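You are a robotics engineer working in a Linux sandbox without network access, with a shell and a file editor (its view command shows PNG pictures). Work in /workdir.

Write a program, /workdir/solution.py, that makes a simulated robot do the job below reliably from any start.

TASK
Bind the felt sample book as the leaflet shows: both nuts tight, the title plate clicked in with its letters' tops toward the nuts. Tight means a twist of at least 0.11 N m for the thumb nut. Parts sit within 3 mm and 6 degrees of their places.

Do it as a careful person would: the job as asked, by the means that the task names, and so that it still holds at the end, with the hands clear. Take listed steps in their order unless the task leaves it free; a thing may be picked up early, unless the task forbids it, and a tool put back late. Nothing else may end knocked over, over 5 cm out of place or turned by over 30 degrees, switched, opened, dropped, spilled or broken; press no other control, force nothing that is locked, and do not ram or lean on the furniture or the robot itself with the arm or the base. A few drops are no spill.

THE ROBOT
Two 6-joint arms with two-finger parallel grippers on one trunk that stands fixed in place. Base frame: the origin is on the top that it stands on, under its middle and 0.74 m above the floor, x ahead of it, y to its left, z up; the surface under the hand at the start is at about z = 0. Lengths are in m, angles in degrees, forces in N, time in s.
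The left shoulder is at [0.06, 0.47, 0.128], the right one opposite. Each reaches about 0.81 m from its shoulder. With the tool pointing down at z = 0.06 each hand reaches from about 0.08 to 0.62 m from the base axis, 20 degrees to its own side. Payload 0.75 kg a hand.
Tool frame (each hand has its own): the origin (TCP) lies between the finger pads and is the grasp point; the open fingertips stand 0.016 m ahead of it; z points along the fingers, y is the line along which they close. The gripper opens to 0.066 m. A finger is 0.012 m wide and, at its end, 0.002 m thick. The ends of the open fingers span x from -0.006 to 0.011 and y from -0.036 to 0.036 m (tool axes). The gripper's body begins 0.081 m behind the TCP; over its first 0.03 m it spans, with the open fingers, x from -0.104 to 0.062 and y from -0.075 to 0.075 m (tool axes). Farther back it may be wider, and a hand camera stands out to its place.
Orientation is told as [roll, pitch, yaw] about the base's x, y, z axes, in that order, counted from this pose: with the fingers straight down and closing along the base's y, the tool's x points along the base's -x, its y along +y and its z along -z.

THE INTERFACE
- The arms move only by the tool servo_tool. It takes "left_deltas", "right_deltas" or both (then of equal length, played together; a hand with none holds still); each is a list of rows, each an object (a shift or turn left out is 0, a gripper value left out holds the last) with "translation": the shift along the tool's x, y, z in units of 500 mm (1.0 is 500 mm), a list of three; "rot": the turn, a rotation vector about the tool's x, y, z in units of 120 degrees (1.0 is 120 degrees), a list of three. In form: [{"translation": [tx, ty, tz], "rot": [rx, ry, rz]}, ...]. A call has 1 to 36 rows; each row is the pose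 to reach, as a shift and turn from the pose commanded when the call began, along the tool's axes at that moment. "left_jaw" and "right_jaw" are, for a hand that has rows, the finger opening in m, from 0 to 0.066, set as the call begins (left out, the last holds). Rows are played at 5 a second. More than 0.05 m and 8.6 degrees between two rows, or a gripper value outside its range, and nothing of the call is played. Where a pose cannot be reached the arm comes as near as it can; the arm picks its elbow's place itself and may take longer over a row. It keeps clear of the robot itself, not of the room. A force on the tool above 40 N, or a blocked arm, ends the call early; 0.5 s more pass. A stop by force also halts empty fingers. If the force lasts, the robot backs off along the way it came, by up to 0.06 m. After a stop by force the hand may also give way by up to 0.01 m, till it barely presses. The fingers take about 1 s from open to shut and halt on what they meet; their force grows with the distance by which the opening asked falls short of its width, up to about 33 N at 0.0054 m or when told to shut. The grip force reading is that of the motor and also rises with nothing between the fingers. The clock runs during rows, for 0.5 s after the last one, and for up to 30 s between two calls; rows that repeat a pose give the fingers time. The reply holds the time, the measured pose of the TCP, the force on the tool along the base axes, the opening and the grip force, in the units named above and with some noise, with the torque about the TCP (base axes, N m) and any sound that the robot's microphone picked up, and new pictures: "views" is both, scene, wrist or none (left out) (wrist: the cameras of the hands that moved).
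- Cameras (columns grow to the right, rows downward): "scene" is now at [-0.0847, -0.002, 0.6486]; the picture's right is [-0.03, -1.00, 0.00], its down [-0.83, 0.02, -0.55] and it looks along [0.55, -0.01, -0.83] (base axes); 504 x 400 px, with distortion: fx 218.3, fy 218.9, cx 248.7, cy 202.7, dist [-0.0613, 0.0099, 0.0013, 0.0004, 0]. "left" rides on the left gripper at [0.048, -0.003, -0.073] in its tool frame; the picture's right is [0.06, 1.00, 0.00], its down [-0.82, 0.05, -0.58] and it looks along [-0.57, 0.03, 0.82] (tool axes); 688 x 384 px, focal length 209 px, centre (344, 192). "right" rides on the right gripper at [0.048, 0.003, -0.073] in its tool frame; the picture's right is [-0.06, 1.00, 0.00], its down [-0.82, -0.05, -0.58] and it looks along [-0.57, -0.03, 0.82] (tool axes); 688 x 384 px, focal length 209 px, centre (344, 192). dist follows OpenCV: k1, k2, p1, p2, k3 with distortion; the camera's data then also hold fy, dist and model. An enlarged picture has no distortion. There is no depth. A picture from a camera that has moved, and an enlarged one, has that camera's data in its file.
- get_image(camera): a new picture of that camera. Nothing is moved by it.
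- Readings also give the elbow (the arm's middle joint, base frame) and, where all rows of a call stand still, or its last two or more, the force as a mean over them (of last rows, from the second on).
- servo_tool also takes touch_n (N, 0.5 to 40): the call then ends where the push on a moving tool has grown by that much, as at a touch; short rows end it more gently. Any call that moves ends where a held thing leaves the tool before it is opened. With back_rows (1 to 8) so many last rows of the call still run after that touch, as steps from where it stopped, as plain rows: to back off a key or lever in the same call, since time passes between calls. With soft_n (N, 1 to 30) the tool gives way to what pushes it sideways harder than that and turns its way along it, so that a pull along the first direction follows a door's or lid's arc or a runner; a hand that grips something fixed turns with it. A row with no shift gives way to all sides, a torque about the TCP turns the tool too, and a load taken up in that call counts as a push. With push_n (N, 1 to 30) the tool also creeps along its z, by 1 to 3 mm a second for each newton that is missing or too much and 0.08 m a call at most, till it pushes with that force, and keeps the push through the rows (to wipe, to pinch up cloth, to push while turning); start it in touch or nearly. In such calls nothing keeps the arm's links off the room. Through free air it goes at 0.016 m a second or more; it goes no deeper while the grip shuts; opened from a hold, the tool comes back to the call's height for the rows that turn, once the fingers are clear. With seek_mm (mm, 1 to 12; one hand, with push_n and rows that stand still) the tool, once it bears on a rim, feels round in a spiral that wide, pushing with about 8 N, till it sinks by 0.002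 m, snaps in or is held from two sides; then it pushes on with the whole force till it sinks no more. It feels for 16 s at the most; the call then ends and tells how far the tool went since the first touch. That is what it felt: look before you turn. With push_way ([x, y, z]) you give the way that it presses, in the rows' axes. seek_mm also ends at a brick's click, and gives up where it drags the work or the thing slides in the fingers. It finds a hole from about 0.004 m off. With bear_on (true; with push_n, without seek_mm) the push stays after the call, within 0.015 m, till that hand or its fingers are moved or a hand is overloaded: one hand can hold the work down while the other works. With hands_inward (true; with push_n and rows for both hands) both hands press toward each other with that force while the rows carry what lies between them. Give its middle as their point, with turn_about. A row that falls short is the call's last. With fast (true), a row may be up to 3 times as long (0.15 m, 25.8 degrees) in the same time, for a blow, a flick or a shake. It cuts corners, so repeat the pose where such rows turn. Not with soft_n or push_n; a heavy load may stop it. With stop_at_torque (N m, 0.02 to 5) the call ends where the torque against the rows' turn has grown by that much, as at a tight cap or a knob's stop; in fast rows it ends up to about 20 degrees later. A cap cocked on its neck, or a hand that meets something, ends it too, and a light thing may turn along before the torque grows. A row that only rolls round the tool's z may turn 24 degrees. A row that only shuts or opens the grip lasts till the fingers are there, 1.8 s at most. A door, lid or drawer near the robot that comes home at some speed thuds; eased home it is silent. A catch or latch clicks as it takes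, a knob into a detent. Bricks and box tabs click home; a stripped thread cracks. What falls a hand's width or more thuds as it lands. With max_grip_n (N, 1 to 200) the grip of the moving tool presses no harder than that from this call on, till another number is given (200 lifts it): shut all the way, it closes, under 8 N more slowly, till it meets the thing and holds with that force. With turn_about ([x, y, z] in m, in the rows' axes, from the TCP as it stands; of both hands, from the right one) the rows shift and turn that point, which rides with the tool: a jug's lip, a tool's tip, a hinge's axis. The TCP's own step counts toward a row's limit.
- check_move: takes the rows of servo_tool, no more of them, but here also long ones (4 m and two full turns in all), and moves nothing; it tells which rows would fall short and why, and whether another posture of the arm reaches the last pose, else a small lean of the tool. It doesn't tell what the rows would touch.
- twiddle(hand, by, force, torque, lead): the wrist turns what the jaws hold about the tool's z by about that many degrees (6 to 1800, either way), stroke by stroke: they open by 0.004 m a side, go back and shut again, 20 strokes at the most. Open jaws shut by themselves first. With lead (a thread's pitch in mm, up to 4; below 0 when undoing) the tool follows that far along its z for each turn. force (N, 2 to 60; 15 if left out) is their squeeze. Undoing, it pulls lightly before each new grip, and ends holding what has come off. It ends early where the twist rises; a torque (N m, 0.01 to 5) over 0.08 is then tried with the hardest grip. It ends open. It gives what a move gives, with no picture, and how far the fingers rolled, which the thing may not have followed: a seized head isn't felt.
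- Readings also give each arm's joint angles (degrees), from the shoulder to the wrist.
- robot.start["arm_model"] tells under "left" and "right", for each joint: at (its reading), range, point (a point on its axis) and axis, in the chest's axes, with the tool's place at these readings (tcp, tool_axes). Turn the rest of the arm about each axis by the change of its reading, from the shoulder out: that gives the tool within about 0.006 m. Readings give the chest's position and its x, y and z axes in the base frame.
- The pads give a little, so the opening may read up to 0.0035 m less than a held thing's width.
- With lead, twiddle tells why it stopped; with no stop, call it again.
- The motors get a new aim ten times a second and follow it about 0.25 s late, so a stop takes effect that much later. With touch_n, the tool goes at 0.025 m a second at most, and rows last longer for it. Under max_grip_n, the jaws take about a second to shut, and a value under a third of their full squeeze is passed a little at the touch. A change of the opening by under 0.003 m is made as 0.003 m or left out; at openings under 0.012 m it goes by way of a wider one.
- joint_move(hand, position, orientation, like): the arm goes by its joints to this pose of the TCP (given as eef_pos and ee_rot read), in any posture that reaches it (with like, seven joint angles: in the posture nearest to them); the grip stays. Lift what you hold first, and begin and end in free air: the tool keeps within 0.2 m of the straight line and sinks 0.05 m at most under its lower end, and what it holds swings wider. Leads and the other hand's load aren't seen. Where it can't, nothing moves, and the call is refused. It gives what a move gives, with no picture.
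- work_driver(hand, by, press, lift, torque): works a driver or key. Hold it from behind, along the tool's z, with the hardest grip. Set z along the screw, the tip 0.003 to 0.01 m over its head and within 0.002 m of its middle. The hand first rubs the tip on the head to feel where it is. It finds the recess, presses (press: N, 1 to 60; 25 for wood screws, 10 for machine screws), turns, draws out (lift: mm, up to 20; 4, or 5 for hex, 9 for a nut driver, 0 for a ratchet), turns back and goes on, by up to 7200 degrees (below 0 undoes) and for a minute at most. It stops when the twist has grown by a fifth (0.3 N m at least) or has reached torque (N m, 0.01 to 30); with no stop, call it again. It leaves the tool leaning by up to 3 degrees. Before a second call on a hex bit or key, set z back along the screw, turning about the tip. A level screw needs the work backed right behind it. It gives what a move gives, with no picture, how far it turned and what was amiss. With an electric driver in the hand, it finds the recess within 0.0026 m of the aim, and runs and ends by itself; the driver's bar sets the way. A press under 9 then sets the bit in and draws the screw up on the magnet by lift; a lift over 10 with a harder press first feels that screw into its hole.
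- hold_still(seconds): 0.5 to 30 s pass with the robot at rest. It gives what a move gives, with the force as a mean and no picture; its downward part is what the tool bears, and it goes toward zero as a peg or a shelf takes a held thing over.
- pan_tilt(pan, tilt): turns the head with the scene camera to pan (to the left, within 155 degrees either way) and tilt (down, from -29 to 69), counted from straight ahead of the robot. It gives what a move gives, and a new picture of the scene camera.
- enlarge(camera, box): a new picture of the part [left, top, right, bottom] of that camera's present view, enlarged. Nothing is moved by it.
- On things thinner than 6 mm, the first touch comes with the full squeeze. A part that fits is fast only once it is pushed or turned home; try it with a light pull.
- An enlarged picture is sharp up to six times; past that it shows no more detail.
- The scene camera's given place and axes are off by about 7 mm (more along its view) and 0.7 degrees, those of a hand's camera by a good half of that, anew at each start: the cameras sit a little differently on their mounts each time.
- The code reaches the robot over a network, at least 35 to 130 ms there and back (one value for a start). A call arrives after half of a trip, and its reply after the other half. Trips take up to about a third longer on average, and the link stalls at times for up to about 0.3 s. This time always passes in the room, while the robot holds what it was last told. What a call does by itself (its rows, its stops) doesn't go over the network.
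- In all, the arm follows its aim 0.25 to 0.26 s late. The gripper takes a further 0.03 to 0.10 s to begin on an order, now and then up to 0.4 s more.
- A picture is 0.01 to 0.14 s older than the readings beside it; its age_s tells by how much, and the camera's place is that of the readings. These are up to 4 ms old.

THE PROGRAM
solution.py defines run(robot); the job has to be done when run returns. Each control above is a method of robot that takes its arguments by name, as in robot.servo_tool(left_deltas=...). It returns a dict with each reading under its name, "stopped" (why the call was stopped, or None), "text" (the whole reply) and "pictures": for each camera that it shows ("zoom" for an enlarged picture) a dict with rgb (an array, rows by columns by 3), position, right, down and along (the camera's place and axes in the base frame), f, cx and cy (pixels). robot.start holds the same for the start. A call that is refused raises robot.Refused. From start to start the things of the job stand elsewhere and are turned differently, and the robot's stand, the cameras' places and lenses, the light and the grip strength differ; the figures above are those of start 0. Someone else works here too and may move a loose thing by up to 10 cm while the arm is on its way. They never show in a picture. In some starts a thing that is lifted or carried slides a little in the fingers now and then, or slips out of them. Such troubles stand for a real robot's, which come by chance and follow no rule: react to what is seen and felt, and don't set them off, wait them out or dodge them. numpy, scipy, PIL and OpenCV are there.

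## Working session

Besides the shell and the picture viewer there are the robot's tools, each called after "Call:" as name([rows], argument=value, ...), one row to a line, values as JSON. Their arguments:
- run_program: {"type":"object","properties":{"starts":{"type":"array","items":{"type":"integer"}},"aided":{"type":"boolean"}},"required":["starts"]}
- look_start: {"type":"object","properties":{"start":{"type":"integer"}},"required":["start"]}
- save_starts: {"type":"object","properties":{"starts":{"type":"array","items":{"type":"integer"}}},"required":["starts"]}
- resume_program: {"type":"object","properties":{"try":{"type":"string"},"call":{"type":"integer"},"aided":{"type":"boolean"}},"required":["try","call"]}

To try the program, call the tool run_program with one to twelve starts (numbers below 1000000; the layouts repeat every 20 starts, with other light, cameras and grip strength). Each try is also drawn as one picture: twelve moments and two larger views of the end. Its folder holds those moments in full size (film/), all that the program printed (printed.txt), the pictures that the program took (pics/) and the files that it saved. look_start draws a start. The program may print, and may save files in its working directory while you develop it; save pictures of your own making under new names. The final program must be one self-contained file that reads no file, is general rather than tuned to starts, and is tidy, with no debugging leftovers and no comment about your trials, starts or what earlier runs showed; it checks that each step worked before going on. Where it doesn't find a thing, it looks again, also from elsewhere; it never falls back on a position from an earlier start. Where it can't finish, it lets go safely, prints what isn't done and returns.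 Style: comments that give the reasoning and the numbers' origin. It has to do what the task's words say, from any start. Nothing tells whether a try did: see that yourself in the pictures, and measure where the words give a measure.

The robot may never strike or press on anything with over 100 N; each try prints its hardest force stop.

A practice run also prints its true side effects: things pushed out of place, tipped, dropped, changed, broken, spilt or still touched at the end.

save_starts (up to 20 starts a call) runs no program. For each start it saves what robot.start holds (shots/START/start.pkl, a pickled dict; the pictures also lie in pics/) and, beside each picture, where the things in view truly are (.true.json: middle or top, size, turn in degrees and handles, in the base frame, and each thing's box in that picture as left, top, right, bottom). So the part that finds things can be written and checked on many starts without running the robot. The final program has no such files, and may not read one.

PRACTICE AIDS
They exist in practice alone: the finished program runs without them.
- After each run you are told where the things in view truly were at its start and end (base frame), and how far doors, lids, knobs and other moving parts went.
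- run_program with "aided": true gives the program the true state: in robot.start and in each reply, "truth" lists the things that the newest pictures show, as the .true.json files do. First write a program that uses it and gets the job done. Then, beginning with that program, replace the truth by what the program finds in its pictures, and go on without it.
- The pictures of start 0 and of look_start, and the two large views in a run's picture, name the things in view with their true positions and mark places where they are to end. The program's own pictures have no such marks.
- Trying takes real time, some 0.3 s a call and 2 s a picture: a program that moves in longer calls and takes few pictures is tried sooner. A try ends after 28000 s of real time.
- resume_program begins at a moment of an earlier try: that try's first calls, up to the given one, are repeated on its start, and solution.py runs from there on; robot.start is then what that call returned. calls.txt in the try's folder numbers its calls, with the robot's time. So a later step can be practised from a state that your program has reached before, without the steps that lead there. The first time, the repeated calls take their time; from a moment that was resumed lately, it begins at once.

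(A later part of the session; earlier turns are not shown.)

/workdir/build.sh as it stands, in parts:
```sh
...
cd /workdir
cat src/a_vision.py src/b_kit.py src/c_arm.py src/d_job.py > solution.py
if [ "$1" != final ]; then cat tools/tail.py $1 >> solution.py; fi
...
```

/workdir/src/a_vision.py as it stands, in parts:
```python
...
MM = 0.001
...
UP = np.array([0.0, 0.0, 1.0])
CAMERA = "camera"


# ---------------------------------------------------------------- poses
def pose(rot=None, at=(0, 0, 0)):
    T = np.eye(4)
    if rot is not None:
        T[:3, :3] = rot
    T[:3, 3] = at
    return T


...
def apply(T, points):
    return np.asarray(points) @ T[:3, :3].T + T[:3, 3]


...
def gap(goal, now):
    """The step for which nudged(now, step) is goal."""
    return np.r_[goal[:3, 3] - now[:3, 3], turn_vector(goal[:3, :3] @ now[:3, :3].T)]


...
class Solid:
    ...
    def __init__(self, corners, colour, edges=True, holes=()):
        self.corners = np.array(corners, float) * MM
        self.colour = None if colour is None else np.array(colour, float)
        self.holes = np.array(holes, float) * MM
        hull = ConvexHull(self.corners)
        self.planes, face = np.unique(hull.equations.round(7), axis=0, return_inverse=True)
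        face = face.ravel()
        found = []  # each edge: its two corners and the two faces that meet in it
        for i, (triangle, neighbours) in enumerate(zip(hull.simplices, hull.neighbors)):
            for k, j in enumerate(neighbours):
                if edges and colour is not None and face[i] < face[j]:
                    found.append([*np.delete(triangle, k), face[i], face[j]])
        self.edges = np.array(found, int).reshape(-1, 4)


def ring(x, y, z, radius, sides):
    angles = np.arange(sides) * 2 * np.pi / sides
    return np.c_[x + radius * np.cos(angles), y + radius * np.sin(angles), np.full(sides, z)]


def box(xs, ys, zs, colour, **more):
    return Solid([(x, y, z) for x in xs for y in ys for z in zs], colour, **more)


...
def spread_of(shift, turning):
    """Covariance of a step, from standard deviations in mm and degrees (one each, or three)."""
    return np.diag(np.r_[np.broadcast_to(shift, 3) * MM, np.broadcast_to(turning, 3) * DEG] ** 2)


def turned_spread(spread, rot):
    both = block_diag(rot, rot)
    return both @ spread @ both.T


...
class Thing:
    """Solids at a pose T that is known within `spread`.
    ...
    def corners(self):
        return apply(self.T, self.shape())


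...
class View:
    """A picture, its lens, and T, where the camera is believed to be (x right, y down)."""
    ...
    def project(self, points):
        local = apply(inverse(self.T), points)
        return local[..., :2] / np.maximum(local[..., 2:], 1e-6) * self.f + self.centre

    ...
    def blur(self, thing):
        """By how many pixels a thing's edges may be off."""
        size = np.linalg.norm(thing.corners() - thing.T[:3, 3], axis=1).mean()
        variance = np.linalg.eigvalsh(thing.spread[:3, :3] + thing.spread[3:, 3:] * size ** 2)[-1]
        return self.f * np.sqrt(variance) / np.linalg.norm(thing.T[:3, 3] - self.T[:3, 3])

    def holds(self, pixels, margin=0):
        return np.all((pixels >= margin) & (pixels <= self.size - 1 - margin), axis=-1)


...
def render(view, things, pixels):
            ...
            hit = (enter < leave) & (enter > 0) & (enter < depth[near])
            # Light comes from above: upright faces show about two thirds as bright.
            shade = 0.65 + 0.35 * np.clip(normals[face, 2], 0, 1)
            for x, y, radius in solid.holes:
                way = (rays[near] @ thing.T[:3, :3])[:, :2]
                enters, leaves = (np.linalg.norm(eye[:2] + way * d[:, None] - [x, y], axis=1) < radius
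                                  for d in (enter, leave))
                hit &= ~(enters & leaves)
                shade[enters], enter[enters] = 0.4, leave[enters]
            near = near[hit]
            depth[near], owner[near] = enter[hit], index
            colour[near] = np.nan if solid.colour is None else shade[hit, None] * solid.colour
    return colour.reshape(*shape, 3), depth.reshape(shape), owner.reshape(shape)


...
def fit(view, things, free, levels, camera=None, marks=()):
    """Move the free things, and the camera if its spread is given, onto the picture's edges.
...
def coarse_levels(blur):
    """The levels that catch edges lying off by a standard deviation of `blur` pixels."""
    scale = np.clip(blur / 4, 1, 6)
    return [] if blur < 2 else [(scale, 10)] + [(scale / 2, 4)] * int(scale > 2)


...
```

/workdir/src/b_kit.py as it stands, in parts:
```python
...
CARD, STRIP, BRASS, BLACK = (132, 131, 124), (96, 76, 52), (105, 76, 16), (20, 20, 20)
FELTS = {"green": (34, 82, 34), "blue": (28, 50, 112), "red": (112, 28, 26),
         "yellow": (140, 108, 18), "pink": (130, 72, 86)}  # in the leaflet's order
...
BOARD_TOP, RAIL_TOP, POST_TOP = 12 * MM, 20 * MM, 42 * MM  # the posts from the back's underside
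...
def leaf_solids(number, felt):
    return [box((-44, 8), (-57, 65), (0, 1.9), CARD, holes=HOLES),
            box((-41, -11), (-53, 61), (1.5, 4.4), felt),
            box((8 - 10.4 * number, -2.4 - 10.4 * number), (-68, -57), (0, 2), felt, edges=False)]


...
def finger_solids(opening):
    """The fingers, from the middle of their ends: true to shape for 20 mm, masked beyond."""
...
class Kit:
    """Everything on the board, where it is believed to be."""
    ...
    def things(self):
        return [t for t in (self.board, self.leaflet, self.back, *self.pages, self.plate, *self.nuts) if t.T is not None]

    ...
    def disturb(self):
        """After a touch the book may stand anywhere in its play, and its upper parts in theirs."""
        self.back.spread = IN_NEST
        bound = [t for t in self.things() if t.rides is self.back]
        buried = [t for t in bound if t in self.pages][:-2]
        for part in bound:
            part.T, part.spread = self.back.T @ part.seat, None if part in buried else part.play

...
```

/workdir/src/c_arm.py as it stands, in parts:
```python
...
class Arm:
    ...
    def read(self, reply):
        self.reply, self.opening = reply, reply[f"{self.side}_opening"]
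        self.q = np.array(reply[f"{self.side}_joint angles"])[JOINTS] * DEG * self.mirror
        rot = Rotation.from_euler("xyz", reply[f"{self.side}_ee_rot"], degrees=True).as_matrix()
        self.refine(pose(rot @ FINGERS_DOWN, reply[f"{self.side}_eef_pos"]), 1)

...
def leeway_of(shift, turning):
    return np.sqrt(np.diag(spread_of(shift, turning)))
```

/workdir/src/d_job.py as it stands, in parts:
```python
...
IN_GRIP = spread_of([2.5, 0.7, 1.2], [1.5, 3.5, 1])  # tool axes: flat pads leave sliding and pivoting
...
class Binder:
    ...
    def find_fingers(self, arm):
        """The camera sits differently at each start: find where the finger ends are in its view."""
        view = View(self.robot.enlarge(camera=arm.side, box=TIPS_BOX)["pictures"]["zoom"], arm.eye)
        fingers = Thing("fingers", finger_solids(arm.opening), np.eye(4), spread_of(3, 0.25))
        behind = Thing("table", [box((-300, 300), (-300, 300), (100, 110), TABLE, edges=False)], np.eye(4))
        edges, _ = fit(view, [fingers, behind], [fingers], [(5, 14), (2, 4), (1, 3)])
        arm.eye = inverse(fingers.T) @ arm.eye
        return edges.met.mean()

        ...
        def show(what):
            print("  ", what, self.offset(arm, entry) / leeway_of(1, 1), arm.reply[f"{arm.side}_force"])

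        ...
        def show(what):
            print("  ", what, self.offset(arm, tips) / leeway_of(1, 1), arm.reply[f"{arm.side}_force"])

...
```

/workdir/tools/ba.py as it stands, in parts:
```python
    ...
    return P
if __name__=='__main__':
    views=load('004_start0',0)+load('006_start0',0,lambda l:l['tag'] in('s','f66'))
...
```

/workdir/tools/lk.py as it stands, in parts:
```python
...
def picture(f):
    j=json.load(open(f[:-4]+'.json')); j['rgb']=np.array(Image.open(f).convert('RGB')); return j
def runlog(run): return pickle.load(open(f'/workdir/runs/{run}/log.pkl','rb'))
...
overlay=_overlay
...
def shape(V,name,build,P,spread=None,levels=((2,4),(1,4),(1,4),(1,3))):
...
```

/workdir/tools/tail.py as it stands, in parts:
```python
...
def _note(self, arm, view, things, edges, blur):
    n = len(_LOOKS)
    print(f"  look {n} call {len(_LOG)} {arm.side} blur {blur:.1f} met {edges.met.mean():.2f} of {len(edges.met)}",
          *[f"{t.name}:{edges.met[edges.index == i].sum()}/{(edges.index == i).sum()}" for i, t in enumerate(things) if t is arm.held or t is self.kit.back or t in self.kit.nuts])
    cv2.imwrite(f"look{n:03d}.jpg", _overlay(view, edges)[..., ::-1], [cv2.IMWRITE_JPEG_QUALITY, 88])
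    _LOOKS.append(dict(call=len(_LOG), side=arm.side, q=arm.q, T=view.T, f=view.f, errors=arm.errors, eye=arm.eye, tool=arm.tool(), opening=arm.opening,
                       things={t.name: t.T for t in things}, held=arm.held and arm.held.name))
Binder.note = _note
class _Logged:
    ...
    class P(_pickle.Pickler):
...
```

View /workdir/pics/m.png

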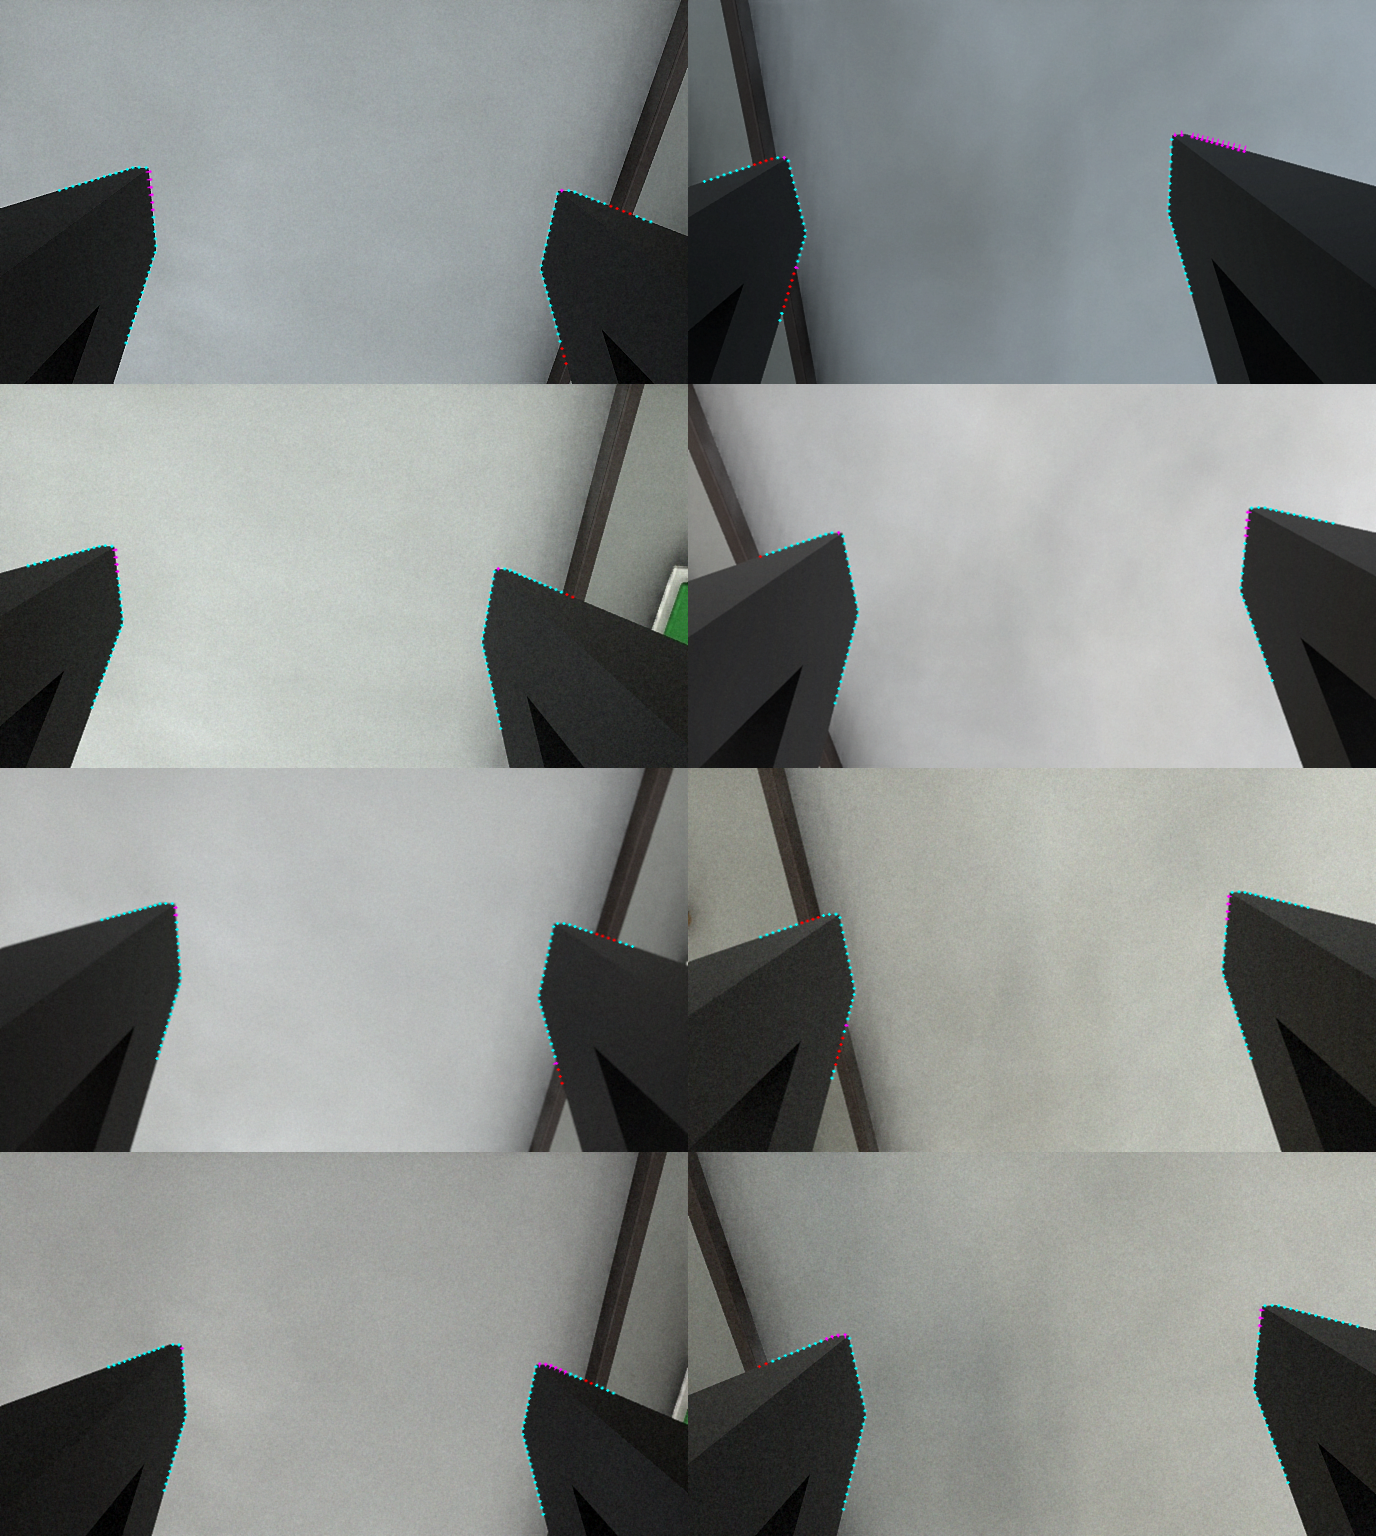

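```bash
cd /workdir; python - <<'EOF'
p='src/a_vision.py'; s=open(p).read()
s=s.replace('''                    found.append([*np.delete(triangle, k), face[i], face[j]])
''','''                    found.append([*np.delete(triangle, k), face[i], face[j]])
        faces = self.planes[:, 2].argmin(), self.planes[:, 2].argmax()
        for x, y, radius in self.holes:
            for z in (self.corners[:, 2].min(), self.corners[:, 2].max()):
                found += [[len(self.corners) + k, len(self.corners) + (k + 1) % 24, *faces] for k in range(24)]
                self.corners = np.vstack([self.corners, ring(x, y, z, radius, 24)])
''')
s=s.replace("shade[enters], enter[enters] = 0.4, leave[enters]","shade[enters], enter[enters] = WALL, leave[enters]")
s=s.replace('CAMERA = "camera"\n','CAMERA = "camera"\nWALL = 0.7\n')
open(p,'w').write(s)
p='src/d_job.py'; s=open(p).read()
s=s.replace("[(5, 14), (2, 4), (1, 3)]","[(5, 14), (2, 4), (1, 4), (1, 3)]")
open(p,'w').write(s)
EOF
cat >> tools/lk.py <<'EOF'
def rebuild(run):
    """(view, kit, fingers, look) for each look, with pictures matched by call number."""
    L=runlog(run); fs=sorted(glob.glob(f'/workdir/runs/{run}/pics/*.png'),key=lambda f:int(os.path.basename(f).split('_')[0]))
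    fs=[f for f in fs if 'scene' not in f]; fs=fs[len(fs)-len(L['looks']):]
    def get(i):
        l=L['looks'][i]; v=View(picture(fs[i]),l['T']); assert abs(v.f-l['f'])<1e-6
        kit=Kit(l['things']['board'])
        for t in kit.things(): t.T=l['things'].get(t.name)
        for t,T in zip(kit.nuts,l.get('nuts',[l['things'].get('thumb nut'),None])): t.T=T
        for p in kit.pages+[kit.plate]:
            if p.T is not None and p.name!=l['held'] and np.linalg.norm(gap(p.T,kit.back.T@p.seat)[:3])<0.003: p.rides=kit.back
        kit.disturb()
        return v,kit,Thing('fingers',finger_solids(l['opening']),l['things']['fingers'],rides=CAMERA),l
    return get,L
EOF
sed -i 's/things={t.name: t.T for t in things}, held/nuts=[t.T for t in self.kit.nuts], things={t.name: t.T for t in things}, held/' tools/tail.py
cat > /tmp/h1.py <<'EOF'
exec(open('/workdir/tools/lk.py').read())
def refit(run,i,crop=None):
    get,L=rebuild(run)
    v,kit,fg,l=get(i); things=kit.things()+[fg]
    held=[t for t in things if t.name==l['held']][0]; held.rides=CAMERA
    held.spread=turned_spread(IN_GRIP,l['tool'][:3,:3]); T0=held.T.copy(); B0=kit.back.T.copy(); C0=v.T.copy()
    free=[t for t in things if t.spread is not None and v.holds(v.project(t.corners())).any()]
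    marks=[kit.board]+[t for t in free if t is not held]
    fit(v,things,[held],coarse_levels(v.blur(held)))
    E,after=fit(v,things,free,[(1,4),(1,2)],spread_of(0.4,0.15),marks)
    tips=pose(at=POST_TOP*UP); k=free.index(held)+1
    m=E.met[E.index==things.index(held)]
    print(run,i,held.name,'was',gap(T0,B0@tips)/leeway_of(1,1),'now',gap(held.T,kit.back.T@tips)/leeway_of(1,1),'sd',np.sqrt(np.diag(after))[6*k:6*k+6]/leeway_of(1,1),m.sum(),len(m))
    return v,E,held
if __name__=='__main__':
    ims=[]
    for i in (5,6,9,12,15,21):
        v,E,held=refit('033_start2',i); im=overlay(v,E,S=3)
        for y in (40,-40):
            c=(v.project(apply(held.T,[0,y*MM,0]))*3).astype(int); p=np.pad(im,((150,150),(150,150),(0,0)))
            ims.append(p[c[1]:c[1]+300,c[0]:c[0]+300])
    show(ims,6)
EOF
python /tmp/h1.py
```

```text
033_start2 5 green leaf was [-14.08  -0.02   7.17  -0.09  -0.01   0.32] now [-14.09  -0.3    7.16   0.    -0.05   0.33] sd [0.03 0.11 0.1  0.09 0.23 0.05] 192 228
033_start2 6 green leaf was [-0.96  0.63 -5.74  0.39  0.44 -0.04] now [-0.97  1.04 -5.65  0.31  0.41 -0.07] sd [0.03 0.21 0.1  0.11 0.23 0.04] 196 218
033_start2 9 spacer 1 was [-14.73  -0.94   6.5    0.22   0.26  -0.01] now [-14.79  -0.04   6.67  -0.12   0.5   -0.02] sd [0.06 0.1  0.16 0.15 1.2  0.05] 117 138
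033_start2 12 spacer 1 was [-15.36   0.59   5.27   0.66   0.07   0.04] now [-15.41   2.43   5.71   0.06   0.05   0.01] sd [0.06 0.11 0.16 0.14 1.19 0.05] 119 143
033_start2 15 spacer 1 was [-0.29 -0.93 -1.77  1.49 -0.46  0.17] now [-0.4   0.26 -0.82  1.7  -0.79  0.23] sd [0.06 0.16 0.14 0.13 1.22 0.06] 114 134
033_start2 21 spacer 1 was [-0.79 -1.28 -2.03  1.55  0.42  0.05] now [-0.77  0.14 -1.67  1.11  0.72  0.03] sd [0.06 0.14 0.16 0.15 1.2  0.06] 116 148
```

View /workdir/pics/m.png

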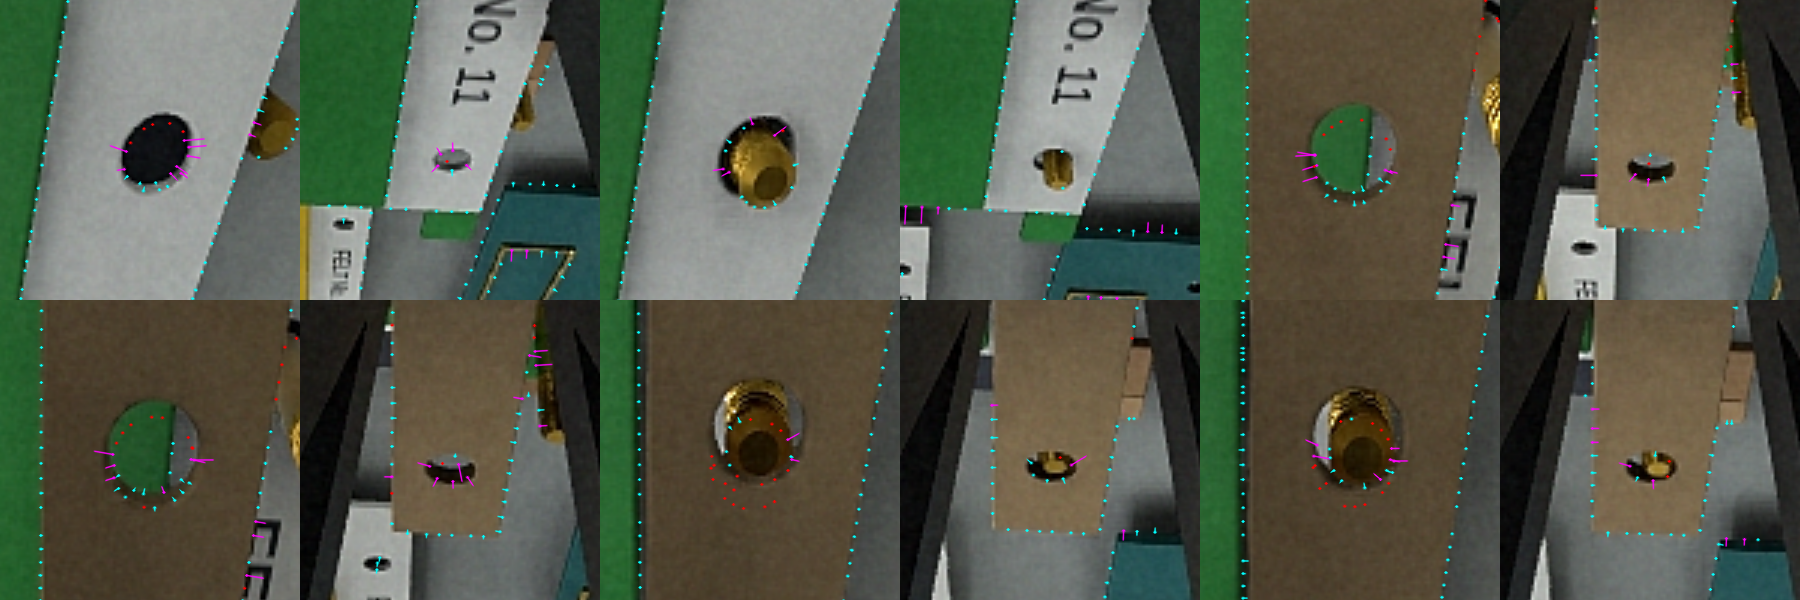

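```bash
cd /workdir; cat > /tmp/h2.py <<'EOF'
exec(open('/workdir/tools/lk.py').read())
def held_views(run,name,beside=True):
    get,L=rebuild(run); out=[]
    for i,l in enumerate(L['looks']):
        if l['held'] and l['held']==name:
            off=gap(l['things'][name],l['things']['back cover']@pose(at=POST_TOP*UP))
            if (off[0]<-0.008)==beside: out.append(get(i))
    return out
if __name__=='__main__':
  ims=[]
  for run in ('033_start2','033_start1','033_start4','033_start10'):
    for name in ('spacer 1','spacer 4'):
        V=held_views(run,name)[:3]
        if not V: continue
        print(run,len(V),end=' ')
        ims+=shape(V,name,lambda P:[box((-P['w'],P['w']),(-P['l'],P['l']),(0,P['t']),STRIP,holes=[(0,40,P['r']),(0,-40,P['r'])])],dict(w=8.1,l=57,t=2.8,r=3.3),spread=spread_of(2,1.5),levels=((2,4),(1,4),(1,4),(1,4),(1,3),(1,3)))[:1]
    for n,(name,felt) in enumerate(FELTS.items()):
        if n not in (0,3): continue
        V=held_views(run,name+' leaf')[:3]
        if not V: continue
        print(run,len(V),end=' ')
        def build(P):
            s=leaf_solids(n,felt); s[0]=box((-44,P['x']),(-P['a'],P['b']),(0,1.9),CARD,holes=[(P['hx'],40,P['r']),(P['hx'],-40,P['r'])]); return s
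        ims+=shape(V,name+' leaf',build,dict(x=8,a=57,b=65,hx=0,r=3.3),spread=spread_of(2,1.5),levels=((2,4),(1,4),(1,4),(1,4),(1,3),(1,3)))[:1]
  show(ims,3)
EOF
python /tmp/h2.py
```

```text
033_start2 3 spacer 1 {'w': 8.02, 'l': 56.9, 't': 2.44, 'r': 3.35} [0.05 0.27 0.18 0.03] rms 0.1537903285782662
033_start2 1 green leaf {'x': 8.03, 'a': 57.09, 'b': 65.0, 'hx': 0.01, 'r': 3.35} [0.14 0.31 0.5  0.12 0.06] rms 0.1016491519934046
033_start1 1 spacer 1 {'w': 7.99, 'l': 57.02, 't': 2.3, 'r': 3.32} [0.08 0.18 0.27 0.05] rms 0.14190857589599207
033_start1 3 spacer 4 {'w': 7.94, 'l': 56.92, 't': 2.07, 'r': 3.31} [0.06 0.27 0.18 0.03] rms 0.20935198889637138
033_start1 3 green leaf {'x': 8.14, 'a': 56.89, 'b': 65.0, 'hx': 0.01, 'r': 3.28} [0.08 0.2  0.5  0.07 0.04] rms 0.15658806315413618
033_start1 1 yellow leaf {'x': 8.27, 'a': 57.0, 'b': 65.09, 'hx': 0.03, 'r': 3.06} [0.16 0.5  0.34 0.2  0.12] rms 0.20912326403233195
033_start4 1 spacer 1 {'w': 8.02, 'l': 56.82, 't': 2.15, 'r': 3.35} [0.1  0.36 0.28 0.06] rms 0.22889517394758485
033_start4 3 spacer 4 {'w': 7.94, 'l': 56.91, 't': 2.01, 'r': 3.31} [0.05 0.26 0.18 0.03] rms 0.2118395481406765
033_start4 1 green leaf {'x': 8.5, 'a': 57.68, 'b': 65.0, 'hx': 0.29, 'r': 3.17} [0.16 0.33 0.5  0.13 0.07] rms 0.2348208852008229
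033_start4 1 yellow leaf {'x': 8.29, 'a': 57.0, 'b': 65.02, 'hx': 0.09, 'r': 3.15} [0.14 0.5  0.34 0.13 0.07] rms 0.158777906942998
033_start10 1 spacer 1 {'w': 8.0, 'l': 57.06, 't': 2.42, 'r': 3.4} [0.08 0.18 0.27 0.05] rms 0.1969017458502144
033_start10 1 spacer 4 {'w': 7.92, 'l': 56.67, 't': 2.93, 'r': 3.36} [0.1  0.39 0.33 0.06] rms 0.2474242497660498
033_start10 2 green leaf {'x': 8.18, 'a': 57.49, 'b': 65.0, 'hx': 0.12, 'r': 3.3} [0.07 0.23 0.5  0.08 0.04] rms 0.1636157614487043
033_start10 1 yellow leaf {'x': 8.14, 'a': 57.0, 'b': 65.28, 'hx': -0.03, 'r': 3.12} [0.16 0.5  0.43 0.15 0.09] rms 0.16420341954523074
```

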